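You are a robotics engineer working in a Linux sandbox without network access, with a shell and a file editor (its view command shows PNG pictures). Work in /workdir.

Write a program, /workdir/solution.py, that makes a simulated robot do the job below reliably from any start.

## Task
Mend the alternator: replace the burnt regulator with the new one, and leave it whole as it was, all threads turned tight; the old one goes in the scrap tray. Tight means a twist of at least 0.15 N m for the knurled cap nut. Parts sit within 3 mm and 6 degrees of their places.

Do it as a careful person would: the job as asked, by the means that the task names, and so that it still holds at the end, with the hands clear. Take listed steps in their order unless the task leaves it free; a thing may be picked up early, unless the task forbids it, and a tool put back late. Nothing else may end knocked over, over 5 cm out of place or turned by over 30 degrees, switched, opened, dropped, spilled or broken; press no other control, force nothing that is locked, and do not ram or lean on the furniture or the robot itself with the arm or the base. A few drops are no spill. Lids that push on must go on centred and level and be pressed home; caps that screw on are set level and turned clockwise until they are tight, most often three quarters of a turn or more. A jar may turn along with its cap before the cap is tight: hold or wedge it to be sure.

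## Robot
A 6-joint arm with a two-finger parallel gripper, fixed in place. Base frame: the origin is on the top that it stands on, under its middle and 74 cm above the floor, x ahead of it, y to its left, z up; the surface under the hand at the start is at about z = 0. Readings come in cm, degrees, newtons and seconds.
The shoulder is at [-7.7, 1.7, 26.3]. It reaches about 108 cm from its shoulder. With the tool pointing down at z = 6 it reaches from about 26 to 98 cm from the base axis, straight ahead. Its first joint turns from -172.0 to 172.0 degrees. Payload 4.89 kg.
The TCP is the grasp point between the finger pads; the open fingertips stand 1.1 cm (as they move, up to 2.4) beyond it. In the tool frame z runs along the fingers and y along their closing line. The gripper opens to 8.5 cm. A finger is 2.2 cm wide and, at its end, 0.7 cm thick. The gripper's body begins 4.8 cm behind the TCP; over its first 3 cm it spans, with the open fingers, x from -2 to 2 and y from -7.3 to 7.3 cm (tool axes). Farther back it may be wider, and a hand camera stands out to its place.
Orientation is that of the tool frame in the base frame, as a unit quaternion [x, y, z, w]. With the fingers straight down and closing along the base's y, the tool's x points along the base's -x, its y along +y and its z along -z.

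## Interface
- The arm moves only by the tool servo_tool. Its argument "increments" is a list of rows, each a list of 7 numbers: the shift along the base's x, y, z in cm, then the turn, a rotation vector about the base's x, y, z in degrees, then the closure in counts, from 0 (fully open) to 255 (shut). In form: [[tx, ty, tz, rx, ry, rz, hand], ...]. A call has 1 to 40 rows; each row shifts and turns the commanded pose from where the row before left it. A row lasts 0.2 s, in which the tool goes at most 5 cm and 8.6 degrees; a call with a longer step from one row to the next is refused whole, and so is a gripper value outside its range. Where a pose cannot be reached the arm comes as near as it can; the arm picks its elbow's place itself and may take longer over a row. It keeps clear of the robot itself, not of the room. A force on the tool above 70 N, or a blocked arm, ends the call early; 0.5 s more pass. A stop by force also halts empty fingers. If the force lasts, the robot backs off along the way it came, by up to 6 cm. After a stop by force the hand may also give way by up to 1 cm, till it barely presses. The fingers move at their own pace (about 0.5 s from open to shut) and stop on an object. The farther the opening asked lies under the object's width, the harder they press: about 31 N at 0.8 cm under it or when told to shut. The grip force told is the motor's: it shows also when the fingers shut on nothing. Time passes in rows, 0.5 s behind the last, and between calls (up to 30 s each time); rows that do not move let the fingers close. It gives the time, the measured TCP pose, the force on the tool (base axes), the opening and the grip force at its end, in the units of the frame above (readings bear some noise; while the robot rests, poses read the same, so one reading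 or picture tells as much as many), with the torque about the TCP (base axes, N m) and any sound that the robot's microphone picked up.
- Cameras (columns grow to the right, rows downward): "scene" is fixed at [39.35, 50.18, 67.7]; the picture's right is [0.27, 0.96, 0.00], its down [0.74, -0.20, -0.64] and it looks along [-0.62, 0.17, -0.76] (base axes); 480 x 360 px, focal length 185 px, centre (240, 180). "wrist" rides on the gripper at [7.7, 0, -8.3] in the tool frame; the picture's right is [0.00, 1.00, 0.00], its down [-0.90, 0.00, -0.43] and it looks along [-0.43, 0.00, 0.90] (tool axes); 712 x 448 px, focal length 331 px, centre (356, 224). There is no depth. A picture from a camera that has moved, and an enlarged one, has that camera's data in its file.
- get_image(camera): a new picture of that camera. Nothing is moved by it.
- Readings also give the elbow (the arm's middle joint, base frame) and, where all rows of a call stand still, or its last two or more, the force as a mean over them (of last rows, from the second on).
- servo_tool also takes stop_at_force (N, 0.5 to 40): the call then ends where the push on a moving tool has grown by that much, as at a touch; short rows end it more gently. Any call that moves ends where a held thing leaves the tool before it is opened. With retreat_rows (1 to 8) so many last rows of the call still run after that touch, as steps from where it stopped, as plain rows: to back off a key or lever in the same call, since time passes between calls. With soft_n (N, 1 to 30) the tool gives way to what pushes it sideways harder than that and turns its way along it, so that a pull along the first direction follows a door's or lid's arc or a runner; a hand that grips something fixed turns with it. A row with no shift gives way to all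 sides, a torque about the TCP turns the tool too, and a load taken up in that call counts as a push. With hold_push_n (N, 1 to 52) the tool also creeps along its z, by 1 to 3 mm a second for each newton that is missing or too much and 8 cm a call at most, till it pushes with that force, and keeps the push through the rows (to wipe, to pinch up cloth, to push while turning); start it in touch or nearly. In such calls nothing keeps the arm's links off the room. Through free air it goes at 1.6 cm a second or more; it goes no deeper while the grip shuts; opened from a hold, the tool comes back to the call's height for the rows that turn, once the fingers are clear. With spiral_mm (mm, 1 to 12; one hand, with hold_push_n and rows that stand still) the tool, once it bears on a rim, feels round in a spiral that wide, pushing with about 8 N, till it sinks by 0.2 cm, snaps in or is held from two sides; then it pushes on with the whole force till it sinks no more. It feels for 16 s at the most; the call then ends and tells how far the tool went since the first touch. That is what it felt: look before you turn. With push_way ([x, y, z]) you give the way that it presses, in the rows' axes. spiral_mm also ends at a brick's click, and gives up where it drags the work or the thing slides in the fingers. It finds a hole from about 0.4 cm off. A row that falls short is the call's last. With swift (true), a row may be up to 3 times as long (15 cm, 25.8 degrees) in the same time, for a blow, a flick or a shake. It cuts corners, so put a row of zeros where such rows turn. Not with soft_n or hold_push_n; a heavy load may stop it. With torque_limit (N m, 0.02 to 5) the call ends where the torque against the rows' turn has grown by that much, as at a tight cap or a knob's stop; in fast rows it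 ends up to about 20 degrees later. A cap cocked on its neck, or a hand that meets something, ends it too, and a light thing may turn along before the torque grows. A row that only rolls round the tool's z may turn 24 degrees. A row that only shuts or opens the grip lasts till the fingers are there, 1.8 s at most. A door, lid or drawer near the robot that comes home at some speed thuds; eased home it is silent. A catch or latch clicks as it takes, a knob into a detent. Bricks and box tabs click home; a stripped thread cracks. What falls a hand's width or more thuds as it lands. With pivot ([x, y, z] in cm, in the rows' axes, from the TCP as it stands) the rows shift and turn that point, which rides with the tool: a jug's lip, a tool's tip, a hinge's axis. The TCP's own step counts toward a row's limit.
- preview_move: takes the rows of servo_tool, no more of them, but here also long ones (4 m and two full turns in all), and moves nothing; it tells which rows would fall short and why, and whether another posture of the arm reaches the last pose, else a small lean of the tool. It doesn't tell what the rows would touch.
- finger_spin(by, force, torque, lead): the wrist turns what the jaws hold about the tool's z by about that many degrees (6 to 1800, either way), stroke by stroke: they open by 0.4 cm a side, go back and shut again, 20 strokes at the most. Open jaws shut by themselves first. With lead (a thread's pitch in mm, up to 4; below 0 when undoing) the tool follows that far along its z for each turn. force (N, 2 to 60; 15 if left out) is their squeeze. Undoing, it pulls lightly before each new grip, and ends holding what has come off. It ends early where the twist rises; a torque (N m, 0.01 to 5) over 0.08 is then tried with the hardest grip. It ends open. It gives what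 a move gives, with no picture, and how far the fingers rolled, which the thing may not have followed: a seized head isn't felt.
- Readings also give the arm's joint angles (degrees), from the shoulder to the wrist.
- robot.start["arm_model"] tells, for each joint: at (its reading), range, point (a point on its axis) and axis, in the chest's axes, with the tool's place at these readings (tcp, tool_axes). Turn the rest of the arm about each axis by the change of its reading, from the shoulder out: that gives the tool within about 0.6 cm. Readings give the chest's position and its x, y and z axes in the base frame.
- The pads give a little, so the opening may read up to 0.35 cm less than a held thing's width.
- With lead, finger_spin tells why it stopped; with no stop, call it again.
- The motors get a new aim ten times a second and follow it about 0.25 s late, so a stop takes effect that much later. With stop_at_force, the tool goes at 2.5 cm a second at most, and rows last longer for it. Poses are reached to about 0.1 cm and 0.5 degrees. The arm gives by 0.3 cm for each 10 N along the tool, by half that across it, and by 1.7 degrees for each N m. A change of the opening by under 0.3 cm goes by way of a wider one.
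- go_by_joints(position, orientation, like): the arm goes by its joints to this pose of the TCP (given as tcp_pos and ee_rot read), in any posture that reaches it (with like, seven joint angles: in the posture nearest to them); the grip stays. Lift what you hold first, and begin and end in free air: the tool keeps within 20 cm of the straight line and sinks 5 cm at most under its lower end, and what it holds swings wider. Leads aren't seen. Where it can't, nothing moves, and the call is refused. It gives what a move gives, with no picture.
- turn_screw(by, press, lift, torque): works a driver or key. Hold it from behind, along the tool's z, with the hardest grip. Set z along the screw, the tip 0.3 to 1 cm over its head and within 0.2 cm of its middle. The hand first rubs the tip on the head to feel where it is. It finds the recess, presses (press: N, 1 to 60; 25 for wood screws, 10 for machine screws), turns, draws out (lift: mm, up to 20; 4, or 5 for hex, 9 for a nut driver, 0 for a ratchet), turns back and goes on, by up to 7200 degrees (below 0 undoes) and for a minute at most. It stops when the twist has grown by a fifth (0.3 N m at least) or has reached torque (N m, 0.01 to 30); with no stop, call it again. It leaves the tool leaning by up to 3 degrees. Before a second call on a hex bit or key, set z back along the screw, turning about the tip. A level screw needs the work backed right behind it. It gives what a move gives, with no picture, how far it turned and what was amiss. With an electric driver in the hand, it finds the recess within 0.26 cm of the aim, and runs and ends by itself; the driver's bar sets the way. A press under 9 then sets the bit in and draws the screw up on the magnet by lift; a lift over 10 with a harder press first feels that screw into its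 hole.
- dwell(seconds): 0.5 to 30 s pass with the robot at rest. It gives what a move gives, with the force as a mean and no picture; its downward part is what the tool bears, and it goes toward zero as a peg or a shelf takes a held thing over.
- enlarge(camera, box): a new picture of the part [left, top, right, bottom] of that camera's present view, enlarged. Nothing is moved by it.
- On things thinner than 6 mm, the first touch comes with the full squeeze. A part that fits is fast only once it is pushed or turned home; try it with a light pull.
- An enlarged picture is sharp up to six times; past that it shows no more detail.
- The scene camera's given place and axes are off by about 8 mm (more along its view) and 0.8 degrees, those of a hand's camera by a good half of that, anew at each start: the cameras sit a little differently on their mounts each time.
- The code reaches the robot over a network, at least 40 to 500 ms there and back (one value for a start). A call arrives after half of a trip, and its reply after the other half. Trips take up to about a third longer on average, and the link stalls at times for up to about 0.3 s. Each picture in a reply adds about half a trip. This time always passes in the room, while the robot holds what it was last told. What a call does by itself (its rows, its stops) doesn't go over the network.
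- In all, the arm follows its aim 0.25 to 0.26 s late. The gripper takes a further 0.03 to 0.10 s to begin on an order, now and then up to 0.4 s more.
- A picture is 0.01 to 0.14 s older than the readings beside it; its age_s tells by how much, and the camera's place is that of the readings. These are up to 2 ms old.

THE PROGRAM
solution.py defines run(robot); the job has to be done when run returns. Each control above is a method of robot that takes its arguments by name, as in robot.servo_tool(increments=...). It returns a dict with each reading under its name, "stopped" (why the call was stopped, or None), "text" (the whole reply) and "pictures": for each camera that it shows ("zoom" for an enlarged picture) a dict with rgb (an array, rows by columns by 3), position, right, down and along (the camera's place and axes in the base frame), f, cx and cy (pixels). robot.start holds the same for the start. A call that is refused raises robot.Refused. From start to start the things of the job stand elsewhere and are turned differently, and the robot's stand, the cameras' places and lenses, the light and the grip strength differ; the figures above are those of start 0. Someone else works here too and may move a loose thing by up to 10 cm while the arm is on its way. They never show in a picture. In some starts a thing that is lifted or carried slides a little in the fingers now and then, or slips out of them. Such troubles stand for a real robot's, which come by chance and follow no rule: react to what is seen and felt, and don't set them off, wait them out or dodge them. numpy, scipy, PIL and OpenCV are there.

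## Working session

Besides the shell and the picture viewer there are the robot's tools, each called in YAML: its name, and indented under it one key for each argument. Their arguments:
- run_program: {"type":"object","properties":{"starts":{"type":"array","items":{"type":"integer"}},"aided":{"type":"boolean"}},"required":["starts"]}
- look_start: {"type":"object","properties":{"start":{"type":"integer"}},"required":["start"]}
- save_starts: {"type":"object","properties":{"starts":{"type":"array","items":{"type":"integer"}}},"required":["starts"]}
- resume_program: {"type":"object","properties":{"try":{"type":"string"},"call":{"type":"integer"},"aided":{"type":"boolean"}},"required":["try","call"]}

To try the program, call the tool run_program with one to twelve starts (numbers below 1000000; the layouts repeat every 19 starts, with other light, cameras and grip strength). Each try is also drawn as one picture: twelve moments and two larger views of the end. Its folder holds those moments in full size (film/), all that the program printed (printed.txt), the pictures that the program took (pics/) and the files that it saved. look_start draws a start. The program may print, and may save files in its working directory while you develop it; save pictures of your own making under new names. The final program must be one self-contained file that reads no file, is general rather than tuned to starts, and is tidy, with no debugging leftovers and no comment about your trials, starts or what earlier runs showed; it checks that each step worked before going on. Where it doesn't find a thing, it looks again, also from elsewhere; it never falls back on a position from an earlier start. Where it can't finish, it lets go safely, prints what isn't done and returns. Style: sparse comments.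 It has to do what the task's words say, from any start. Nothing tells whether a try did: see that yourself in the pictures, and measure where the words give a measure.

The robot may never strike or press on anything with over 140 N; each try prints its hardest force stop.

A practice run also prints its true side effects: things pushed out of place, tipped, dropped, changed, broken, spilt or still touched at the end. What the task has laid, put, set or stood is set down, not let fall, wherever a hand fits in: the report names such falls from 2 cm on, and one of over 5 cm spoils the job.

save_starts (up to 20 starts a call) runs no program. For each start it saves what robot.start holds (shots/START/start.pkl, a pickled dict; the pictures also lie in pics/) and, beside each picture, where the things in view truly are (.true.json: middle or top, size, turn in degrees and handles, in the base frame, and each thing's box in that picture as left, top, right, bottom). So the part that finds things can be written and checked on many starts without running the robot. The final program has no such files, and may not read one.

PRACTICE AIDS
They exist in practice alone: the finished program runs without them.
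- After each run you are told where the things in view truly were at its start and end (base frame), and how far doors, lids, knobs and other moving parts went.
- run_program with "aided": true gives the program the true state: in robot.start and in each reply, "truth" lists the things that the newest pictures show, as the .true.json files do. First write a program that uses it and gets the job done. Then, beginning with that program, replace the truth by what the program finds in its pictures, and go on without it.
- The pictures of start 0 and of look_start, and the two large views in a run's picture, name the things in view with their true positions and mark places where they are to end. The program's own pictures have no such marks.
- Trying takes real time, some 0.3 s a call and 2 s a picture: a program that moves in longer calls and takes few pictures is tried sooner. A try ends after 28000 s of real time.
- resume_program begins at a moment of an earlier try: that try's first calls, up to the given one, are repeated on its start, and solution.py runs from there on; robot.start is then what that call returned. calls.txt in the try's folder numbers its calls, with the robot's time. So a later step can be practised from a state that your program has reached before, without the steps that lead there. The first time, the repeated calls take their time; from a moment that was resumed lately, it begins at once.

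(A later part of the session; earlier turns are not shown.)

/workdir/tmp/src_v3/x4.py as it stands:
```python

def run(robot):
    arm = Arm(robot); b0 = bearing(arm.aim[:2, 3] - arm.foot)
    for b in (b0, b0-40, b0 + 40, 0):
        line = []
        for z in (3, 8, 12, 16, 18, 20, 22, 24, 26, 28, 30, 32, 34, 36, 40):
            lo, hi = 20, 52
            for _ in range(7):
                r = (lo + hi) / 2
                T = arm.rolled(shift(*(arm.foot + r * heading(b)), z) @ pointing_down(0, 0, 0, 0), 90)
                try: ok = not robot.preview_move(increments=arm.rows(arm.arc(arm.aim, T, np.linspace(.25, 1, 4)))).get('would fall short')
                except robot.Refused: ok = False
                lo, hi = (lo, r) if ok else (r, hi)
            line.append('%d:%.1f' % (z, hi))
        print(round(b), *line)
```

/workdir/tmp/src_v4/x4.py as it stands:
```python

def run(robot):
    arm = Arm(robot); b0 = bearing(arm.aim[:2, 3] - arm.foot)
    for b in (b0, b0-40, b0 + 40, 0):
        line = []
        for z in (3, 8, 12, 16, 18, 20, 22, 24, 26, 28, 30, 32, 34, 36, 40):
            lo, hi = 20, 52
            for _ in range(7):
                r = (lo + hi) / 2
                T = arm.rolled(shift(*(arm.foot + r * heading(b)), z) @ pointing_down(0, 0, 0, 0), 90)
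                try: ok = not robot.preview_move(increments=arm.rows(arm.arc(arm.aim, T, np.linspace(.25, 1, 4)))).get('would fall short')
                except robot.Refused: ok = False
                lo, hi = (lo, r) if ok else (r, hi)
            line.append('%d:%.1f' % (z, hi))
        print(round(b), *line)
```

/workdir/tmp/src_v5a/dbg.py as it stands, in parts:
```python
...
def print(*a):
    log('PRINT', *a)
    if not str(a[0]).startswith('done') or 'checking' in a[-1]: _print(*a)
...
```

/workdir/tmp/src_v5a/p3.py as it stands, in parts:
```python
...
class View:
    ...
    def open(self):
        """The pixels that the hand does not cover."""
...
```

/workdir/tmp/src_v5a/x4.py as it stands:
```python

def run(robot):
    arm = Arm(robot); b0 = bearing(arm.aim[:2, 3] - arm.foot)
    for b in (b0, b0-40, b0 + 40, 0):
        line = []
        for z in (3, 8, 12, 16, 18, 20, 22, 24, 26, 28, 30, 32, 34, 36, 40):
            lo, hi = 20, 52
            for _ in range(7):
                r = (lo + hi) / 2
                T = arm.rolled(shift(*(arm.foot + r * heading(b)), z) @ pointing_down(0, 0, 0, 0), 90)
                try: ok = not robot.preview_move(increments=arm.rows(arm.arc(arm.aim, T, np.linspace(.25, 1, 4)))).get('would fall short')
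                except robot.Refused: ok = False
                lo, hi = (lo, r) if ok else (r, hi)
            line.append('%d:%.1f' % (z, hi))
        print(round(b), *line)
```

```bash
cd /workdir && cat src/p4.py; cat src/x3.py src/dbg.py build.py sub.py lg.sh
```

```text
# ---------------------------------------------------------------- the parts

# The alternator's frame: x along its studs, y toward the B+ tube, z up from the bench.
STUDS = (-4.2, 4.2)
TUBE = (0, 3.1)
BODY_RADIUS, BODY_BOTTOM, BODY_TOP, COVER_TOP, THREAD_START = 5.6, 5.0, 11.0, 14.1, 14.7
REGULATOR_SEAT = shift(0, -2.9, BODY_TOP)
COVER_SEAT = shift(0, 0, BODY_TOP)
NUT_SEATS = [shift(x, 0, COVER_TOP) for x in STUDS]
LUGS = [ring(0.9, 6.4, 6.6 * heading(angle), 12) for angle in (30, 150, 270)]
TRAY_FLOOR, PLATE_TOP, PLATE_HALF = 0.4, 0.6, 7.5

RESTING = np.array([1, 1, 0, 0, 0, 15])
ANYHOW = np.array([1, 1, 1, 20, 20, 20])
ON_THREAD = np.array([0, 0, 1, 0, 0, 0])
REGRASP = 20


class Part:
    """A loose thing. Its frame lies under its middle; pose is where it was last known.
    ups are the sides that can be up, each with the number of regrasps that set it upright."""
    round = False
    least_support, least_agreement = 0.6, 0
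    twins = [np.eye(4)]
    flips = [np.eye(4)]
    ups = [(0, Z)]

    def __init__(self, name, colour, outlines, handle=None, width=None, yaws=()):
        self.name, self.colour, self.outlines = name, colour, outlines
        self.grasps = [Grasp(pointing_down(*handle, yaw), width) for yaw in yaws]
        self.hull = np.concatenate([o.points for o in outlines if o.facing is None])
        self.middle = (outlines[0].points.min(0) + outlines[0].points.max(0)) / 2
        self.radius = norm(self.hull[:, :2], axis=1).max()
        skin = np.linspace(self.hull, np.roll(self.hull, 1, axis=0), 14).reshape(-1, 3)
        self.skin = skin[np.unique(np.round(skin / min(0.7, self.radius / 4)), axis=0, return_index=True)[1]]
        self.pose = None

    @property
    def centre(self):
        return apply(self.pose, self.middle)

    def surroundings(self, T):
        return apply(T, self.hull + 1.2 * unit(self.hull - self.middle))

    def angle(self, A, B):
        return tilt_of(inv(A) @ B) if self.round else norm(rotvec_of(inv(A) @ B))

    def turned(self, T, turns):
        return [T @ shift(*self.middle) @ R @ shift(*-self.middle) for R in turns]

    def resting(self, T, up):
        """The pose tipped till this direction of the part is upward, and let down onto the bench."""
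        T = self.turned(T, [swing(up, T[2, :3])])[0]
        return raised(T, -apply(T, self.hull)[:, 2].min())

    def settled(self, T):
        """A measured pose, freed of its noise where the part lies flat on one side."""
        if self.round:
            T = T @ turn(bearing(T[2]) * Z)
        for _, up in self.ups:
            if between(up, T[2, :3]) < 5:
                rest = self.resting(T, up)
                height = (apply(T, self.middle) - apply(rest, self.middle))[2]
                return raised(rest, height) if height > 0.2 else rest
        return T

    def lookalikes(self, T):
        """The poses that have much the same outline as T."""
        return self.turned(T, self.flips)

    def shows_yaw(self, T):
        return not self.round or tilt_of(T) > 5

    def agreement(self, views, T):
        return 1

    def confirm(self, views, guesses, slack=RESTING):
        """The best fit from these guesses, if it is a good one."""
        best, best_merit = None, 0
        for guess in guesses:
            T, support = fit_edges(views, self.outlines, guess, slack * [1, 1, 1, 1, 1, self.shows_yaw(guess)],
                                   shift(*apply(guess, self.middle)))
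            agreement = self.agreement(views, T)
            seen = max(view.in_sight(apply(T, self.hull)) for view in views)
            if support > self.least_support and agreement > self.least_agreement and seen > 0.6:
                if support + agreement > best_merit:
                    best, best_merit = T, support + agreement
        return best

    def sightings(self, view, floor):
        """The poses at which this view shows such a part upright. floor tells the height under a pixel."""
        fits = [self.confirm([view], self.turned(T, self.twins)) for T in self.guesses(view, floor)]
        return [T for T in fits if T is not None]

    def traces(self, view, floor):
        """Points at which such a part may lie in some other way."""
        return []

    def likeness(self, view, scale):
        """A function that tells, for many places and turns at once, how well the part fills its silhouette."""
        ways, margin = heading(np.arange(0, 360, 15)), (0.2 + 0.05 * self.radius) * scale
        image = cv2.GaussianBlur(self.silhouette(view), (0, 0), margin)

        def measure(places, turns):
            pixels = view.project(places[:, None] + (self.skin - self.middle) @ turns.transpose(0, 2, 1))
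            edge = np.take_along_axis(pixels, (pixels @ ways).argmax(1)[..., None], axis=1)
            core = (edge + edge.mean(1, keepdims=True)) / 2
            inside, outside = view.sample(image, edge - margin * ways.T), view.sample(image, edge + margin * ways.T)
            return (inside - outside + view.sample(image, core) / 2).mean(1)

        return measure

    def solve(self, views, space):
        """The pose of a part that lies anyhow among these points, from views of several sides.
        Many random guesses climb toward a better likeness; the best ones are fitted closely."""
        def merit(places, turns):
            sunk = -(places[:, 2] + (turns[:, 2] @ (self.skin - self.middle).T).min(1))
            return sum(measure(places, turns) for measure in measures) - np.maximum(sunk, 0)

        rng, count = np.random.default_rng(0), 400
        scales = [view.scale(space.mean(0)) for view in views]
        measures = [self.likeness(view, scale) for view, scale in zip(views, scales)]
        votes = sum(view.sample(cv2.GaussianBlur(self.silhouette(view), (0, 0), self.radius * scale / 2), view.project(space))
                    for view, scale in zip(views, scales))
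        places, turns = np.tile(space[votes.argmax()], (count, 1)), Rotation.random(count, random_state=0).as_matrix()
        merits = merit(places, turns)
        for spread in np.geomspace(0.4, 0.02, 120):
            new_places = places + rng.normal(0, spread * self.radius / 2, (count, 3))
            new_turns = turns @ Rotation.from_rotvec(rng.normal(0, spread, (count, 3))).as_matrix()
            new_merits = merit(new_places, new_turns)
            better = new_merits > merits
            places[better], turns[better], merits[better] = new_places[better], new_turns[better], new_merits[better]
        guesses = []
        for best in np.argsort(-merits)[:100]:
            T = shift(*places[best] - turns[best] @ self.middle)
            T[:3, :3] = turns[best]
            if all(self.angle(U, T) > 15 for group in guesses for U in group):
                guesses.append(self.lookalikes(T))
        T = self.confirm(views, sum(guesses[:4], [self.pose]), ANYHOW)
        return None if T is None else self.settled(T)

    def makeshift(self, tools, width):
        """Grasps from these poses of the tool, each with the best side that it can put the part down on."""
        rests = [(rank, up, self.resting(np.eye(4), up)) for rank, up in self.ups]
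        for T, flaw in tools:
            ways = [Grasp(T, width, up, flaw + REGRASP * rank + between(T[:3, 2], -up) / 30)
                    for rank, up, rest in rests if abs(up @ T[:3, 1]) < 0.1 and stays_above(rest @ T, width)]
            yield from sorted(ways, key=lambda grasp: grasp.flaw)[:1]


class SmallPart(Part):
    least_support, least_agreement = 0.68, 0.82

    def patches(self, view, floor):
        for _, pixel, area in view.blobs(self.colour, bridge=round(view.f / 160)):
            point = view.at_height(pixel, floor(view, pixel) + self.middle[2])
            yield point, view.true_area(area, point) / self.area

    def traces(self, view, floor):
        return [point for point, size in self.patches(view, floor) if 0.4 < size < 4]

    def guesses(self, view, floor):
        for point, size in self.patches(view, floor):
            if 0.55 < size < 2:
                poses = [flat(*point, yaw) @ shift(*-self.middle) for yaw in range(0, 1 if self.round else 180, 10)]
                best = max(poses, key=lambda T: self.agreement([view], T))
                if self.agreement([view], best) > 0.4:
                    yield best

    def agreement(self, views, T):
        """How well the pixels of the part's colour agree with the part at this pose, from 0 to 1."""
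        wrong = total = 1
        for view in views:
            drawn, near = np.zeros((2, *view.r.shape), np.uint8)
            for outline in self.outlines:
                if outline.shows(view, T, least=0):
                    fill(drawn, view.project(apply(T, outline.points)), 2 if outline.colour in ("white", "yellow") else 1)
            fill(near, view.project(apply(T, self.middle + 1.4 * (self.hull - self.middle))))
            seen, drawn = view.mask(self.colour) & (near > 0), drawn * view.open
            wrong += (seen != (drawn == 1)).sum()
            total += (seen | (drawn > 0)).sum()
        return 1 - wrong / total

    def silhouette(self, view):
        image = np.zeros(view.r.shape, np.float32)
        for hull, _, _ in view.blobs(self.colour, bridge=3):
            fill(image, hull)
        return image

    def pinches_along(self, axis, width):
        """Makeshift grasps that close along this axis, from all round it."""
        about = shift(*self.middle) @ swing(Y, axis)
        return self.makeshift([(backed(about @ turn(angle * Y) @ turn(yaw * Z), fingertip(width) - bite), 4 * (1 - bite))
                               for angle, yaw, bite in product(range(0, 360, 18), (0, 180), (0.55, 0.2))], width)


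class Nut(SmallPart):
    round = True
    area = 4.3
    flips = [swing(Z, axis) for axis in (Z, -Z, *ring(1, 0, n=8))]
    ups = [(0, Z)] + [(1, side) for side in ring(1, 0, n=24)] + [(2, -Z)]

    def __init__(self):
        outlines = [Outline(np.r_[ring(1.06, 0), ring(1.06, 1.47), ring(0.95, 1.6)], "red"),
                    Outline(ring(0.9, 0), "yellow", -Z)]
        super().__init__("cap nut", "reddish", outlines, (0, 0, 2.65), 2.2, range(0, 360, 30))

    @cached_property
    def pinches(self):
        across = [grasp for axis in ring(1, 0, n=24)[:12] for grasp in self.pinches_along(axis, 2.2)]
        return [*across, *self.pinches_along(Z, 1.6)]


class Regulator(SmallPart):
    area = 10
    twins = [np.eye(4), turn(180 * Z)]
    flips = [turn(roll * X) @ turn(yaw * Z) for roll in (0, 90, 180, 270) for yaw in (0, 180)]
    ups = [(0, Z), (1, Y), (2, -Z), (2, X), (2, -X)]

    def __init__(self, name, colour, scorched):
        layers = ((0.06, 0), (0, 0.06), (0, 2.14), (0.06, 2.2))
        outlines = [Outline(np.concatenate([rounded(2.19 - c, 0.9 - c, 0.25 - c, z) for c, z in layers]), colour),
                    Outline(corners((-0.59, 0.59), (0.8, 1.44), (0.09, 2.08)), colour),
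                    Outline(corners((-1, 1), (-0.7, 0.7), (2.2,)), "white", Z, weight=not scorched)]
        outlines += [Outline(ring(0.285, 2.2, (x, 0), 24), "dark", Z) for x in (-1.5, 1.5)]
        super().__init__(name, colour, outlines, (0, 0, 2.6), 4.4, (90, -90))
        if scorched:
            self.least_agreement = 0.5
            self.ups = [(0, up) for _, up in self.ups]

    @cached_property
    def pinches(self):
        return [*self.pinches_along(X, 4.4), *self.pinches_along(Z, 2.2)]


class WidePart(Part):
    def patches(self, view, yaws):
        """Poses on the bench at which the part's top covers a grey patch with none around it."""
        cell, top = 0.4, 2 * self.middle[2]
        axis = np.arange(-50, 50, cell)
        ground = np.dstack(np.meshgrid(axis + view.eye[0], axis + view.eye[1], top))
        pixels = view.project(ground)
        grey, bench = (view.sample(view.mask(name), pixels) for name in ("grey", "bench"))
        scores = []
        for yaw in yaws:
            inside = np.zeros((51, 51), np.uint8)
            fill(inside, apply(turn(yaw * Z), self.hull)[:, :2] / cell + 25)
            around = cv2.dilate(inside, cv2.getStructuringElement(cv2.MORPH_ELLIPSE, (9, 9))) - inside
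            inside, around = inside / inside.sum(), around / around.sum()
            scores.append(cv2.filter2D(grey, -1, inside - around / 2) + cv2.filter2D(bench, -1, around / 2) - 0.5)
        best = np.max(scores, axis=0)
        peaks = np.argwhere((best == ndimage.maximum_filter(best, 21)) & (best > 0.4))
        return [flat(*ground[i, j, :2], 0, yaws[np.argmax([s[i, j] for s in scores])]) for i, j in peaks[:12]]


class Tray(WidePart):
    least_support = 0.74

    def __init__(self):
        rim = rounded(6, 5, 1, 2.8)
        outlines = [Outline(np.r_[rounded(6, 5, 1, 0), rim], "grey", weight=0), Outline(rim, "grey", Z)]
        super().__init__("scrap tray", "grey", outlines)

    def guesses(self, view, floor):
        return [fit_edges([view], self.outlines, T, RESTING, reach=1)[0] for T in self.patches(view, range(0, 180, 10))]


class Cover(WidePart):
    """It is known by its round edge and its white lettering. Overturned, it rests on its tube and its edge."""
    least_agreement = 0.7
    lettering = np.array([-0.18, 0.9, 3.1])
    ups = [(0, Z), (1, -Y), (2, np.r_[0, heading(-73)])]

    def __init__(self):
        outlines = [Outline(np.r_[ring(5.49, 0), ring(5.48, 2.98), ring(5.37, 3.1)], "dark"),
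                    Outline(np.r_[ring(1.2, 3.1, TUBE), ring(1.2, 5.1, TUBE), ring(1.03, 5.3, TUBE)], "dark"),
                    Outline(ring(0.787, 5.3, TUBE), "dark", Z, weight=1.5)]
        super().__init__("cover", "grey", outlines, (*TUBE, 5.75), 2.4, (0, 180))

    @cached_property
    def pinches(self):
        tube = [(backed(pointing_down(*TUBE, 4.4, yaw) @ turn(lean * Y), 1.8), 1)
                for yaw, lean in product(range(0, 360, 30), (-37, -20, 0, 20, 37))]
        wall = [(backed(shift(x, 0, 0.3) @ turn(lean * X) @ turn(yaw * Z), 1.6), 1)
                for x, lean, yaw in product((-5.3, 5.3), (-36, -18, 0, 18), (90, -90))]
        return [*self.makeshift(tube, 2.4), *self.makeshift(wall, 0.5)]

    def lookalikes(self, T):
        return [T, self.settled(self.turned(T, [turn(180 * X)])[0])]

    def shows_yaw(self, T):
        return tilt_of(T) < 140

    def settled(self, T):
        return super().settled(T if self.shows_yaw(T) else T @ turn((bearing(T[2]) - 90) * Z))

    def letters(self, view, T):
        """The points round the middle of the top that are far brighter than the rest."""
        points = np.concatenate([ring(r, 3.1, n=int(70 * r)) for r in np.arange(0.1, 1.8, 0.1)])
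        light = view.sample(view.g * view.open, view.project(apply(T, points)))
        return points[light > max(1.5 * np.median(light), (light.max() + np.median(light)) / 2)]

    def agreement(self, views, T):
        views = [view for view in views if self.outlines[2].shows(view, T)]
        if not views:
            return 0.75 if apply(T, self.hull)[:, 2].min() > -0.7 else 0
        letters = np.concatenate([self.letters(view, T) for view in views])
        return (abs(letters - self.lettering) < (0.9, 0.5, 1)).all(1).sum() / (len(letters) + 3)

    def guesses(self, view, floor):
        for T in self.patches(view, [0]):
            T = fit_edges([view], self.outlines[:1], T, RESTING * [1, 1, 1, 1, 1, 0], reach=1)[0]
            yield T @ turn((bearing(self.letters(view, T).sum(0)) - bearing(self.lettering)) * Z)

    def traces(self, view, floor):
        return [apply(T, self.middle) for T in [self.pose] + self.patches(view, [0])]

    def silhouette(self, view):
        dark = np.clip(1.5 - 1.5 * view.g / np.percentile(view.g, 70), 0, 1)
        return np.float32(dark * view.open * (1 + view.mask("grey")) / 2)

    def likeness(self, view, scale):
        light = np.log(view.g + 8)
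        strokes = cv2.morphologyEx(light, cv2.MORPH_TOPHAT, np.ones((3, 3), np.uint8), iterations=int(0.2 * scale) + 1)
        strokes = cv2.GaussianBlur(strokes ** 2 * view.mask("grey"), (0, 0), 0.45 * scale)
        outline = super().likeness(view, scale)

        def measure(places, turns):
            facing = ((view.eye - places) * turns[:, :, 2]).sum(1) > 0
            letters = view.sample(strokes, view.project(places + turns @ (self.lettering - self.middle)))
            return outline(places, turns) + facing * np.minimum(letters, 0.25)

        return measure



class _Dropper:
    def __init__(s, r):
        s.r = r; s.start = r.start; s.Refused = r.Refused
        s.rng = np.random.default_rng(int(r.start['pictures']['scene']['rgb'].sum())); s.left = None; s.count = {}
    def __getattr__(s, n): return getattr(s.r, n)
    def servo_tool(s, increments, **k):
        j = D['job']
        if j is None or not j.held or s.left is None or j.arm.opening_asked: return s.r.servo_tool(increments=increments, **k)
        for i, row in enumerate(increments):
            s.left -= norm(row[:3])
            if s.left < 0:
                s.left = None; c = 255 * (1 - (j.arm.opening + 1.0) / 8.5)
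                out = s.r.servo_tool(increments=increments[:i] + [r[:6] + [c] for r in increments[i:i + 2]])
                s.r.dwell(seconds=1.0); log('INJECTED DROP', j.held.name, 'tool at', apply(inv(j.site), out['tcp_pos']).round(1))
                s.r.servo_tool(increments=[[0, 0, 2.5, 0, 0, 0, c]])
                out = s.r.servo_tool(increments=[[0] * 6 + [255]]); out['stopped'] = 'the held thing left the tool'
                return out
        return s.r.servo_tool(increments=increments, **k)
_run2 = run
def run(robot):
    d = _Dropper(robot)
    def arm_drop(j, r, part, *a):
        key = (id(part), j.is_at(j.new, REGULATOR_SEAT)); d.left = None
        if d.count.get(key, 0) < (2 if part is j.new else 3 if part is j.cover else 1) and not j.grasp.flaw and (part is not j.cover or COVER_DROPS):
            d.count[key] = d.count.get(key, 0) + 1; d.left = d.rng.uniform(0, 17) + (0 if part.centre[2] > 8 else 14)
    _wrap(Job, 'pick', arm_drop)
    _run2(d)
COVER_DROPS = True


# ---- DEV ONLY
import pickle, time, traceback
np.set_printoptions(suppress=True, precision=2, linewidth=200)
D = dict(n=0, job=None, truth=None)
def _p(T):
    return None if T is None else '%s r%s' % (T[:3, 3].round(2), rotvec_of(T).round(1))
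def _loc(T):
    j = D['job']
    return _p(inv(j.site) @ T if j.site is not None and T is not None else T)
def log(*a):
    with open('log.txt', 'a') as f: _print('%6.1f' % D['job'].arm.reading['time'], *a, file=f)
_print = print
def print(*a):
    log('PRINT', *a)
    if not str(a[0]).startswith('done') or 'checking' in a[-1]: _print(*a)
def _true(part):
    key = {'cover': 'cover', 'cap nut': 'nut', 'scrap tray': 'scrap tray'}.get(part.name, 'regulator')
    j = D['job']
    ts = [t for t in D['truth'] or [] if key in t['name'] and 'centre' in t]
    if part.pose is not None: ts = sorted(ts, key=lambda t: norm(t['centre'] - (part.centre if j.held is not part else j.arm.pose[:3, 3])))[:1]
    return ['T%s y%s t%s' % (apply(inv(j.site), t['centre']).round(2), round(wrap(t['yaw'] - bearing(j.site[:, 0]))), t.get('tilt')) for t in ts]
def _wrap(cls, name, after=None, before=None):
    f = getattr(cls, name)
    def g(self, *a, **k):
        if before: before(self, *a, **k)
        r = f(self, *a, **k)
        if after: after(self, r, *a, **k)
        return r
    setattr(cls, name, g)
class _Robot:
    def __init__(s, r): s.r = r; s.start = r.start; s.Refused = r.Refused
    def __getattr__(s, n):
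        def f(**k):
            out = getattr(s.r, n)(**k)
            if n in ('get_image', 'enlarge'):
                D['truth'] = out.get('truth'); D['pic'] = list(out['pictures'].values())[0]
            elif n == 'preview_move':
                if out.get('would fall short'): log('   preview:', out['would fall short'][:110])
            else:
                st = out.get('stopped')
                if n == 'finger_spin' or out.get('heard') or (st and "row's line" not in st) or 'out of reach' in out['text'] or 'spiral_mm' in k:
                    known = ('time', 'ee_rot', 'joint angles', 'elbow', 'chest', 'joints allow')
                    log('   >', n, {a: b for a, b in k.items() if a != 'increments'}, ' | '.join(l for l in out['text'].split('\n') if not l.startswith(known)))
            return out
        return f
def _save(e, view, *a, **k):
    D['n'] += 1; j = D['job']; p = dict(D['pic'])
    p['rgb'] = cv2.imencode('.jpg', p['rgb'], [cv2.IMWRITE_JPEG_QUALITY, 97, cv2.IMWRITE_JPEG_SAMPLING_FACTOR, 0x111111])[1]
    pickle.dump(dict(pic=p, pose=view.pose, gains=e.gains['wrist'], tool=view.tool, opening=view.opening, truth=D['truth'], site=j.site,
                     poses=[q.pose for q in j.parts], held=j.parts.index(j.held) if j.held else None, hold=j.hold, time=j.arm.reading['time']), open('v%03d.pkl' % D['n'], 'wb'))
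_fit = fit_edges
def fit_edges(*a, **k):
    r = _fit(*a, **k); D.setdefault('sup', []).append(round(float(r[1]), 2)); return r
def _sup():
    return D.pop('sup', [])[:8]
_wrap(Eyes, 'look', _save)
_wrap(Job, '__init__', lambda j, r, *a: D.update(job=j))
_wrap(Eyes, 'calibrate', lambda e, r, *a: log('site', _p(r), 'mount', e.mount[:3, 3]))
_wrap(Job, 'sight', lambda j, r, part, *a, **k: log('v%d sight' % D['n'], part.name, r, _loc(part.pose), _sup(), *_true(part)))
_wrap(Job, 'check_hold', lambda j, r, *a, **k: log('v%d hold' % D['n'], j.held.name, _p(j.hold @ j.grasp.tool), 'w', j.arm.opening, _sup(), 'at', _loc(j.arm.pose @ j.hold), *_true(j.held)))
_wrap(Job, 'lower', lambda j, r, goal, *a, **k: log('lower left %.2f' % r, 'off', _p(inv(goal) @ j.arm.pose @ j.hold), 'F', j.arm.reading['wrist_force'], 'touch', bool(j.arm.reading['stopped'])))
_wrap(Job, 'find_things', lambda j, r: pickle.dump((j.site, j.bench.columns(None)), open('bench.pkl', 'wb')))
_wrap(Job, 'examine', lambda j, r, part, point: log('v%d examine' % D['n'], part.name, apply(inv(j.site), point).round(1), r, _loc(part.pose), 'c', apply(inv(j.site), part.centre).round(2), _sup(), *_true(part)))
_wrap(Job, 'choose_grasp', lambda j, g, part, pose, *a: g.flaw and a and log('pinch', 'flaw %.1f' % g.flaw, 'up', g.up, 'lean %.0f' % between((pose @ g.tool)[:3, 2], -Z)))
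_run = run
def run(robot):
    t = time.process_time()
    try:
        _run(_Robot(robot))
    finally:
        log('END cpu %.0f' % (time.process_time() - t))
import sys,glob
s=''.join(open(f).read() for f in sorted(glob.glob('/workdir/src/p?.py')))
for extra in sys.argv[1:]: s+=open(f'/workdir/src/{extra}.py').read()
compile(s,'solution.py','exec')
open('/workdir/solution.py','w').write(s); print(s.count('\n'),'lines')
def sub(f,a,b):
    f='/workdir/src/'+f+'.py'; s=open(f).read(); assert s.count(a)==1,(f,s.count(a),a); open(f,'w').write(s.replace(a,b))
def cut(f,a,b,new=''):
    s=open(f'/workdir/src/{f}.py').read(); i=s.index(a); j=s.index(b,i) if b else len(s); sub(f,s[i:j],new)
#!/bin/bash
# usage: lg.sh run [pattern]
grep -hE "${2:-.}" runs/$1/log.txt | sed -e 's/| wrist_force[^|]*//; s/| ft_torque[^|]*//; s/| mean force[^|]*//; s/| grip_force[^|]*//; s/the commanded pose is now the measured one//; s/  */ /g' | cut -c1-${3:-250}
```

```bash
cd /workdir && ls runs | grep 027 && cat runs/027_start1011/printed.txt | cut -c1-300 && ./lg.sh 027_start1011 'PRINT|INJECT|pinch|> servo|preview' 330 | head -90
```

```text
027_start1000
027_start1001
027_start1002
027_start1004
027_start1007
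027_start1008
027_start1011
027_start1013
027_start1014
027_start1015
027_start1016
027_start1018
a part slipped out of the fingers; looking again
a part slipped out of the fingers; looking again
a part slipped out of the fingers; looking again
a part slipped out of the fingers; looking again
a part slipped out of the fingers; looking again
a part slipped out of the fingers; looking again
the cover met something before it was down; looking again
stopped: the cover is nowhere to be seen
not done: fitting the cover, tightening the cap nuts, checking the scrap tray
 37.0 PRINT done: finding the things
 223.0 INJECTED DROP cap nut tool at [-7.9 1.3 21.4]
 223.0 > servo_tool {} tcp_pos: [24.73, -44.07, 23.86] | gripper_width: 0.0 
 227.7 PRINT a part slipped out of the fingers; looking again
 472.5 INJECTED DROP cap nut tool at [ 8.9 -4.9 21.6]
 472.5 > servo_tool {} tcp_pos: [18.64, -60.82, 24.03] | gripper_width: 0.0 
 477.8 PRINT a part slipped out of the fingers; looking again
 546.5 PRINT done: taking off the cap nuts
 566.7 INJECTED DROP cover tool at [-0.2 1.7 23.3]
 566.7 > servo_tool {} tcp_pos: [25.34, -51.73, 25.82] | gripper_width: 0.0 
 571.1 PRINT a part slipped out of the fingers; looking again
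 629.0 PRINT done: taking off the cover
 647.7 INJECTED DROP burnt regulator tool at [ 1.4 -2.9 19. ]
 647.7 > servo_tool {} tcp_pos: [20.48, -53.32, 21.44] | gripper_width: 0.03 
 652.1 PRINT a part slipped out of the fingers; looking again
 670.5 pinch flaw 2.4 up [-0. -0. -1.] lean 18
 718.8 PRINT done: putting the burnt regulator in the scrap tray
 747.2 INJECTED DROP new regulator tool at [-0. -2.9 18. ]
 747.2 > servo_tool {} tcp_pos: [20.59, -51.98, 20.41] | gripper_width: 0.01 
 751.8 PRINT a part slipped out of the fingers; looking again
 804.6 PRINT done: fitting the new regulator
 826.9 INJECTED DROP cover tool at [ 1.5 0.4 23.4]
 826.9 > servo_tool {} tcp_pos: [24.05, -53.57, 25.98] | gripper_width: 0.0 
 833.2 PRINT a part slipped out of the fingers; looking again
 869.1 pinch flaw 22.8 up [-0. -1. -0.] lean 53
 903.7 > servo_tool {} tcp_pos: [8.21, -59.9, 28.18] | gripper_width: 0.42 | out of reach, approached as far as the arm can: row 15 (row 15: the arm would meet the robot's body; short by 0.1 cm and 3.0 degrees)
 909.6 preview: row 1, 2, 3, 4 (row 1: the arm would meet the robot's body; short by 1.9 cm and 9.0 degrees; another posture o
 909.6 preview: row 1, 2, 3, 4 (row 1: the arm would meet the robot's body; short by 2.9 cm and 8.0 degrees; another posture o
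 909.6 preview: row 4 (row 4: joint 3 at its end (1 is at the shoulder); short by 0.6 cm and 2.0 degrees; no clear posture rea
 909.6 preview: row 1, 2, 3, 4 (row 1: the arm would meet the robot's body; short by 3.2 cm and 9.0 degrees; another posture o
 909.6 preview: row 1, 2, 3, 4 (row 1: the arm would meet the robot's body; short by 3.6 cm and 21.0 degrees; another posture 
 909.6 preview: row 1, 2, 3, 4 (row 1: the arm would meet the robot's body; short by 2.2 cm and 7.0 degrees; another posture o
 909.6 preview: row 1, 2, 3, 4 (row 1: the arm would meet the robot's body; short by 2.6 cm and 16.0 degrees; no clear posture
 909.6 preview: row 1, 2, 3, 4 (row 1: the arm would meet the robot's body; short by 2.4 cm and 7.0 degrees; another posture o
 909.6 preview: row 1, 2, 3, 4 (row 1: the arm would meet the robot's body; short by 3.0 cm and 21.0 degrees; another posture 
 909.6 preview: row 1, 2, 3, 4 (row 1: the arm would meet the robot's body; short by 1.8 cm and 6.0 degrees; another posture o
 909.6 preview: row 1, 2, 3, 4 (row 1: the arm would meet the robot's body; short by 2.3 cm and 16.0 degrees; another posture 
 909.6 preview: row 2, 3, 4 (row 2: the arm would meet the robot's body; short by 6.3 cm and 29.0 degrees; another posture of 
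 909.6 preview: row 1, 2, 3, 4 (row 1: the arm would meet the robot's body; short by 0.9 cm and 7.0 degrees; another posture o
 909.6 preview: row 1, 2, 3, 4 (row 1: the arm would meet the robot's body; short by 1.0 cm and 3.0 degrees; another posture o
 909.6 preview: row 1, 2, 3, 4 (row 1: the arm would meet the robot's body; short by 1.8 cm and 9.0 degrees; another posture o
 909.6 preview: row 1, 2, 3, 4 (row 1: the arm would meet the robot's body; short by 2.2 cm and 8.0 degrees; no clear posture 
 909.6 preview: row 1, 2, 3, 4 (row 1: the arm would meet the robot's body; short by 1.3 cm and 6.0 degrees; another posture o
 909.6 preview: row 1, 2, 3, 4 (row 1: the arm would meet the robot's body; short by 2.6 cm and 7.0 degrees; another posture o
 909.6 preview: row 1, 2, 3, 4 (row 1: the arm would meet the robot's body; short by 3.0 cm and 9.0 degrees; another posture o
 909.6 preview: row 1, 2, 3, 4 (row 1: the arm would meet the robot's body; short by 3.4 cm and 20.0 degrees; another posture 
 909.6 preview: row 1, 2, 3, 4 (row 1: the arm would meet the robot's body; short by 1.9 cm and 6.0 degrees; no clear posture 
 909.6 preview: row 1, 2, 3, 4 (row 1: the arm would meet the robot's body; short by 2.3 cm and 15.0 degrees; no clear posture
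 909.6 preview: row 1, 2, 3, 4 (row 1: the arm would meet the robot's body; short by 2.2 cm and 7.0 degrees; another posture o
 909.6 preview: row 1, 2, 3, 4 (row 1: the arm would meet the robot's body; short by 2.7 cm and 19.0 degrees; another posture 
 909.6 preview: row 1, 2, 3, 4 (row 1: the arm would meet the robot's body; short by 1.5 cm and 5.0 degrees; another posture o
 909.6 preview: row 1, 2, 3, 4 (row 1: the arm would meet the robot's body; short by 2.0 cm and 14.0 degrees; another posture 
 909.6 preview: row 2, 3, 4 (row 2: the arm would meet the robot's body; short by 5.5 cm and 26.0 degrees; another posture of 
 909.6 preview: row 2, 3, 4 (row 2: the arm would meet the robot's body; short by 5.8 cm and 48.0 degrees; another posture of 
 909.6 preview: row 1, 2, 3, 4 (row 1: the arm would meet the robot's body; short by 0.6 cm and 2.0 degrees; another posture o
 909.6 preview: row 1, 2, 3, 4 (row 1: the arm would meet the robot's body; short by 1.6 cm and 7.0 degrees; another posture o
 909.6 preview: row 1, 2, 3, 4 (row 1: the arm would meet the robot's body; short by 2.0 cm and 7.0 degrees; no clear posture 
 909.6 preview: row 1, 2, 3, 4 (row 1: the arm would meet the robot's body; short by 0.4 cm and 1.0 degrees; another posture o
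 909.6 preview: row 1, 2, 3, 4 (row 1: the arm would meet the robot's body; short by 2.3 cm and 6.0 degrees; another posture o
 909.6 preview: row 1, 2, 3, 4 (row 1: the arm would meet the robot's body; short by 1.1 cm and 3.0 degrees; another posture o
 909.6 preview: row 1, 2, 3, 4 (row 1: the arm would meet the robot's body; short by 1.3 cm and 7.0 degrees; another posture o
 909.6 preview: row 1, 2, 3, 4 (row 1: the arm would meet the robot's body; short by 3.5 cm and 10.0 degrees; another posture 
 909.6 preview: row 1, 2, 3, 4 (row 1: the arm would meet the robot's body; short by 2.6 cm and 8.0 degrees; another posture o
 909.6 preview: row 1, 2, 3, 4 (row 1: the arm would meet the robot's body; short by 3.9 cm and 22.0 degrees; another posture 
 909.6 preview: row 1, 2, 3, 4 (row 1: the arm would meet the robot's body; short by 3.2 cm and 18.0 degrees; no clear posture
 909.6 preview: row 1, 2, 3, 4 (row 1: the arm would meet the robot's body; short by 2.7 cm and 8.0 degrees; another posture o
 909.6 preview: row 1, 2, 3, 4 (row 1: the arm would meet the robot's body; short by 3.3 cm and 21.0 degrees; another posture 
 909.6 preview: row 1, 2, 3, 4 (row 1: the arm would meet the robot's body; short by 2.5 cm and 8.0 degrees; another posture o
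 909.6 preview: row 1, 2, 3, 4 (row 1: the arm would meet the robot's body; short by 3.2 cm and 20.0 degrees; another posture 
 909.6 preview: row 1, 2, 3, 4 (row 1: the arm would meet the robot's body; short by 1.3 cm and 7.0 degrees; another posture o
 909.6 preview: row 1, 2, 3, 4 (row 1: the arm would meet the robot's body; short by 2.3 cm and 11.0 degrees; another posture 
 909.6 preview: row 1, 2, 3, 4 (row 1: the arm would meet the robot's body; short by 2.5 cm and 9.0 degrees; no clear posture 
 909.6 preview: row 1, 2, 3, 4 (row 1: the arm would meet the robot's body; short by 1.7 cm and 5.0 degrees; another posture o
 909.6 preview: row 2, 3, 4 (row 2: the arm would meet the robot's body; short by 6.1 cm and 15.0 degrees; no clear posture re
 909.6 preview: row 1, 2, 3, 4 (row 1: the arm would meet the robot's body; short by 0.4 cm and 2.0 degrees; no clear posture 
 909.6 preview: row 1, 2, 3, 4 (row 1: the arm would meet the robot's body; short by 2.6 cm and 8.0 degrees; another posture o
 909.6 preview: row 1, 2, 3, 4 (row 1: the arm would meet the robot's body; short by 3.4 cm and 10.0 degrees; no clear posture
 909.6 preview: row 1, 2, 3, 4 (row 1: the arm would meet the robot's body; short by 3.8 cm and 20.0 degrees; no clear posture
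 909.6 preview: row 1, 2, 3, 4 (row 1: the arm would meet the robot's body; short by 3.1 cm and 18.0 degrees; no clear posture
 909.6 preview: row 1, 2, 3, 4 (row 1: the arm would meet the robot's body; short by 1.6 cm and 5.0 degrees; another posture o
 909.6 preview: row 1, 2, 3, 4 (row 1: the arm would meet the robot's body; short by 2.1 cm and 15.0 degrees; another posture 
 909.6 preview: row 1, 2, 3, 4 (row 1: the arm would meet the robot's body; short by 3.3 cm and 10.0 degrees; another posture 
 909.6 preview: row 1, 2, 3, 4 (row 1: the arm would meet the robot's body; short by 3.9 cm and 22.0 degrees; another posture 
 909.6 preview: row 4 (row 4: the arm would meet the robot's body; short by 2.0 cm and 16.0 degrees; no clear posture reaches 
 909.6 preview: row 2, 3, 4 (row 2: the arm would meet the robot's body; short by 5.0 cm and 25.0 degrees; another posture of 
 909.6 preview: row 1, 2, 3, 4 (row 1: the arm would meet the robot's body; short by 1.6 cm and 4.0 degrees; another posture o
 909.6 preview: row 1, 2, 3, 4 (row 1: the arm would meet the robot's body; short by 0.4 cm and 2.0 degrees; no clear posture 
 909.6 preview: row 1, 2, 3, 4 (row 1: the arm would meet the robot's body; short by 1.6 cm and 6.0 degrees; no clear posture 
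 909.6 preview: row 1, 2, 3, 4 (row 1: the arm would meet the robot's body; short by 2.8 cm and 8.0 degrees; no clear posture 
 909.6 preview: row 1, 2, 3, 4 (row 1: the arm would meet the robot's body; short by 1.2 cm and 6.0 degrees; another posture o
```

```bash
cd /workdir && python3 -c "
import pickle,numpy as np
np.set_printoptions(precision=2,suppress=True)
s=pickle.load(open('shots/0/start.pkl','rb'))
m=s['arm_model']
for k,v in m.items(): print(k, np.array(v) if not isinstance(v,str) else v)
print(s['elbow'], s['tcp_pos'], s['chest position'])
"; cat src/x4.py src/x6.py
```

```text
at [ 82.84  -8.97   0.   100.54  91.59  90.02  82.84]
range [[-170.  170.]
 [ -95.  112.]
 [   0.    0.]
 [   2.  164.]
 [ -66.  273.]
 [-170.  170.]
 [-175.  175.]]
point [[ 6.    0.    0.  ]
 [-7.69  1.72  0.  ]
 [-7.69  1.72  0.  ]
 [ 4.48 -6.49 41.98]
 [ 9.36 32.39 40.91]
 [-3.24 33.98 40.91]
 [-1.99 43.9  30.91]]
axis [[ 0.    0.    1.  ]
 [-0.99  0.12  0.  ]
 [ 0.    0.    0.  ]
 [-0.99  0.12  0.  ]
 [ 0.99 -0.12  0.  ]
 [-0.12 -0.99 -0.  ]
 [ 0.    0.   -1.  ]]
slides [False False False False False False False]
tcp [-1.98 43.9  16.71]
tool_axes [[-1.  0. -0.]
 [ 0.  1.  0.]
 [ 0.  0. -1.]]
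[4.48, -6.35, 68.63] [-1.97, 43.9, 43.02] [0.0, -0.0, 26.3]

def run(robot):
    arm = Arm(robot); b0 = bearing(arm.aim[:2, 3] - arm.foot)
    print(robot.start['pictures']['scene']['position'])
    for b in b0 + np.arange(-75, 76, 15):
        line = []
        for z in (8, 16, 20, 24, 28, 32, 36):
            lo, hi = 24, 56
            for _ in range(6):
                r = (lo + hi) / 2
                T = arm.rolled(shift(*(arm.foot + r * heading(b)), z) @ pointing_down(0, 0, 0, 0), 90)
                M = arm.rolled(shift(*(arm.foot + 56 * heading(b)), z) @ pointing_down(0, 0, 0, 0), 90)
                try: ok = not robot.preview_move(increments=arm.rows(arm.arc(arm.aim, M, np.linspace(.25, 1, 4)) + [T])).get('would fall short')
                except robot.Refused: ok = False
                lo, hi = (lo, r) if ok else (r, hi)
            line.append('%.0f' % hi)
        print(round(b), ':', *line)

def run(robot):
    arm = Arm(robot)
    print(arm.pose.round(2))
    touched = arm.feel(raised(arm.aim, 5.8 - arm.aim[2, 3]), 6, step=0.3)
    print(touched, arm.reading['text'])
    arm.force(); print(arm.reading['text'])
    robot.get_image(camera='wrist')
    e = Eyes(robot, arm); e.scene(arm.pose[:3, 3] + ring(18, 0))
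```

```bash
cd /workdir && ./lg.sh 027_start1011 'PRINT|INJECT|pinch|> servo|lower' 300 | tail -22; echo; ./lg.sh 027_start1004 'PRINT|INJECT|pinch|> servo' 300 | tail -30
```

```text
 629.0 PRINT done: taking off the cover
 647.7 INJECTED DROP burnt regulator tool at [ 1.4 -2.9 19. ]
 647.7 > servo_tool {} tcp_pos: [20.48, -53.32, 21.44] | gripper_width: 0.03 
 652.1 PRINT a part slipped out of the fingers; looking again
 670.5 pinch flaw 2.4 up [-0. -0. -1.] lean 18
 709.0 lower left 0.16 off [-0.09 -0.12 -0.16] r[0.1 0.2 0.1] F [0.3, -0.6, -0.5] touch True
 718.8 PRINT done: putting the burnt regulator in the scrap tray
 747.2 INJECTED DROP new regulator tool at [-0. -2.9 18. ]
 747.2 > servo_tool {} tcp_pos: [20.59, -51.98, 20.41] | gripper_width: 0.01 
 751.8 PRINT a part slipped out of the fingers; looking again
 799.1 lower left 0.02 off [ 0.03 -0.03 0.02] r[ 0. -0. -0.] F [0.8, -0.4, -0.2] touch True
 804.6 PRINT done: fitting the new regulator
 826.9 INJECTED DROP cover tool at [ 1.5 0.4 23.4]
 826.9 > servo_tool {} tcp_pos: [24.05, -53.57, 25.98] | gripper_width: 0.0 
 833.2 PRINT a part slipped out of the fingers; looking again
 869.1 pinch flaw 22.8 up [-0. -1. -0.] lean 53
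 903.7 > servo_tool {} tcp_pos: [8.21, -59.9, 28.18] | gripper_width: 0.42 | out of reach, approached as far as the arm can: row 15 (row 15: the arm would meet the robot's body; short by 0.1 cm and 3.0 degrees)
 928.3 > servo_tool {'stop_at_force': 6} tcp_pos: [26.54, -68.46, 14.47] | gripper_width: 0.32 | the forearm leant on something, up to 77 N | hardest press of base, trunk or arm so far: 75 N | stops so far: 1 | stopped in row 6: the arm was blocked (forearm on something outside); 
 951.5 > servo_tool {'stop_at_force': 5} tcp_pos: [6.72, -73.51, 9.7] | gripper_width: 0.32 | the forearm leant on something, up to 84 N | hardest press of base, trunk or arm so far: 75 N | stops so far: 2 | stopped in row 4: the arm was blocked (forearm on something outside); 
 952.8 PRINT the cover met something before it was down; looking again
 968.0 lower left 0.10 off [-0. -0.11 -0.04] r[ 0.2 0.2 -0.1] F [0.2, 0.8, 0.2] touch True
1071.3 PRINT stopped: the cover is nowhere to be seen

 39.2 PRINT done: finding the things
 234.7 INJECTED DROP cap nut tool at [-13.1 2.5 21.6]
 234.7 > servo_tool {} tcp_pos: [26.02, -38.84, 24.06] | gripper_width: 0.0 
 240.6 PRINT a part slipped out of the fingers; looking again
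 489.7 INJECTED DROP cap nut tool at [ 5.3 -6.8 21.2]
 489.7 > servo_tool {} tcp_pos: [16.76, -57.3, 23.62] | gripper_width: 0.02 
 495.1 PRINT a part slipped out of the fingers; looking again
 522.7 pinch flaw 25.0 up [-0.71 0.71 0. ] lean 36
 544.6 PRINT the fingers met something on their way to the cap nut; looking again
 566.3 pinch flaw 25.0 up [0.71 0.71 0. ] lean 36
 608.1 > servo_tool {'stop_at_force': 6} tcp_pos: [24.61, -69.0, 15.03] | gripper_width: 2.19 | the forearm leant on something, up to 80 N | hardest press of base, trunk or arm so far: 79 N | stops so far: 1 | stopped in row 27: the arm was blocked (forearm on something outside); 
 632.8 > servo_tool {'stop_at_force': 6} tcp_pos: [4.99, -54.13, 24.66] | gripper_width: 2.19 | out of reach, approached as far as the arm can: row 17 (row 17: the arm would meet the robot's body; short by 0.5 cm and 3.0 degrees) | hardest press of base, trunk or arm so far: 79 N | stops so far: 1
 664.7 > servo_tool {'stop_at_force': 6} tcp_pos: [27.67, -66.52, 14.66] | gripper_width: 2.19 | the forearm leant on something, up to 78 N | hardest press of base, trunk or arm so far: 79 N | stops so far: 2 | stopped in row 34: the arm was blocked (forearm on something outside); 
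 682.0 > servo_tool {'stop_at_force': 6} tcp_pos: [27.97, -68.69, 15.04] | gripper_width: 2.19 | the forearm leant on something, up to 103 N | hardest press of base, trunk or arm so far: 100 N | stops so far: 3 | stopped in row 35: the arm was blocked (forearm on something outside); 
 702.0 > servo_tool {'stop_at_force': 6} tcp_pos: [28.38, -70.93, 14.89] | gripper_width: 2.19 | the forearm leant on something, up to 77 N | hardest press of base, trunk or arm so far: 100 N | stops so far: 4 | stopped in row 36: the arm was blocked (forearm on something outside); 
 717.4 > servo_tool {} tcp_pos: [22.46, -68.99, 27.94] | gripper_width: 2.19 | out of reach, approached as far as the arm can: row 13 (row 13: joint 3 at its end (1 is at the shoulder); short by 0.2 cm and 4.0 degrees) | hardest press of base, trunk or arm so far: 100 N | stops so far: 4
 722.6 > servo_tool {'stop_at_force': 6} tcp_pos: [12.27, -60.4, 27.94] | gripper_width: 2.19 | out of reach, approached as far as the arm can: row 35 (row 35: the arm would meet the robot's body; short by 0.4 cm and 6.0 degrees) | hardest press of base, trunk or arm so far: 100 N | stops so far: 4
 751.6 > servo_tool {'stop_at_force': 6} tcp_pos: [29.75, -75.96, 14.59] | gripper_width: 2.19 | the wrist leant on something, up to 79 N | hardest press of base, trunk or arm so far: 100 N | stops so far: 5 | stopped in row 37: the arm was blocked (hand on something outside); 
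 783.8 > servo_tool {'stop_at_force': 6} tcp_pos: [30.02, -77.85, 14.82] | gripper_width: 2.19 | the wrist leant on something, up to 78 N | hardest press of base, trunk or arm so far: 100 N | stops so far: 6 | stopped in row 37: the arm was blocked (hand on something outside); 
 813.0 PRINT there is no free place for the cap nut; looking again
 855.2 pinch flaw 4.4 up [0. 0. 1.] lean 54
 892.5 PRINT done: taking off the cap nuts
 914.8 INJECTED DROP cover tool at [-2.7 -6.3 23.2]
 914.8 > servo_tool {} tcp_pos: [17.2, -49.23, 25.82] | gripper_width: 0.01 | hardest press of base, trunk or arm so far: 100 N | stops so far: 6
 920.6 PRINT a part slipped out of the fingers; looking again
1068.7 PRINT stopped: the cover is nowhere to be seen
```

```bash
cd /workdir && for s in 1000 1001 1002 1004 1007 1008 1011 1013 1014 1015 1016 1018; do echo "== $s: $(grep -E '^stopped|^not done|checking' runs/027_start$s/printed.txt | tr '\n' ' ' | cut -c1-200)"; done; sed -n 1,8p runs/027_start1011/calls.txt | cut -c1-250
```

```text
== 1000: done: checking the scrap tray 
== 1001: done: checking the scrap tray 
== 1002: stopped: the cover is nowhere to be seen not done: fitting the cover, tightening the cap nuts, checking the scrap tray 
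== 1004: stopped: the cover is nowhere to be seen not done: taking off the cover, putting the burnt regulator in the scrap tray, fitting the new regulator, fitting the cover, tightening the cap nuts, checking 
== 1007: stopped: the cap nut could not be brought to its place not done: taking off the cap nuts, taking off the cover, putting the burnt regulator in the scrap tray, fitting the new regulator, fitting the co
== 1008: done: checking the scrap tray 
== 1011: stopped: the cover is nowhere to be seen not done: fitting the cover, tightening the cap nuts, checking the scrap tray 
== 1013: stopped: the cap nut is nowhere to be seen not done: tightening the cap nuts, checking the scrap tray 
== 1014: stopped: the cap nut is nowhere to be seen not done: tightening the cap nuts, checking the scrap tray 
== 1015: stopped: the cap nut is nowhere to be seen not done: taking off the cap nuts, taking off the cover, putting the burnt regulator in the scrap tray, fitting the new regulator, fitting the cover, tighten
== 1016: stopped: the cap nut is nowhere to be seen not done: taking off the cap nuts, taking off the cover, putting the burnt regulator in the scrap tray, fitting the new regulator, fitting the cover, tighten
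== 1018: stopped: the cover is nowhere to be seen not done: taking off the cover, putting the burnt regulator in the scrap tray, fitting the new regulator, fitting the cover, tightening the cap nuts, checking 
1 0.1 s get_image
2 0.2 s get_image
3 0.3 s preview_move
4 2.0 s servo_tool
5 5.6 s servo_tool
6 6.3 s servo_tool
7 6.4 s get_image
8 11.0 s servo_tool
```

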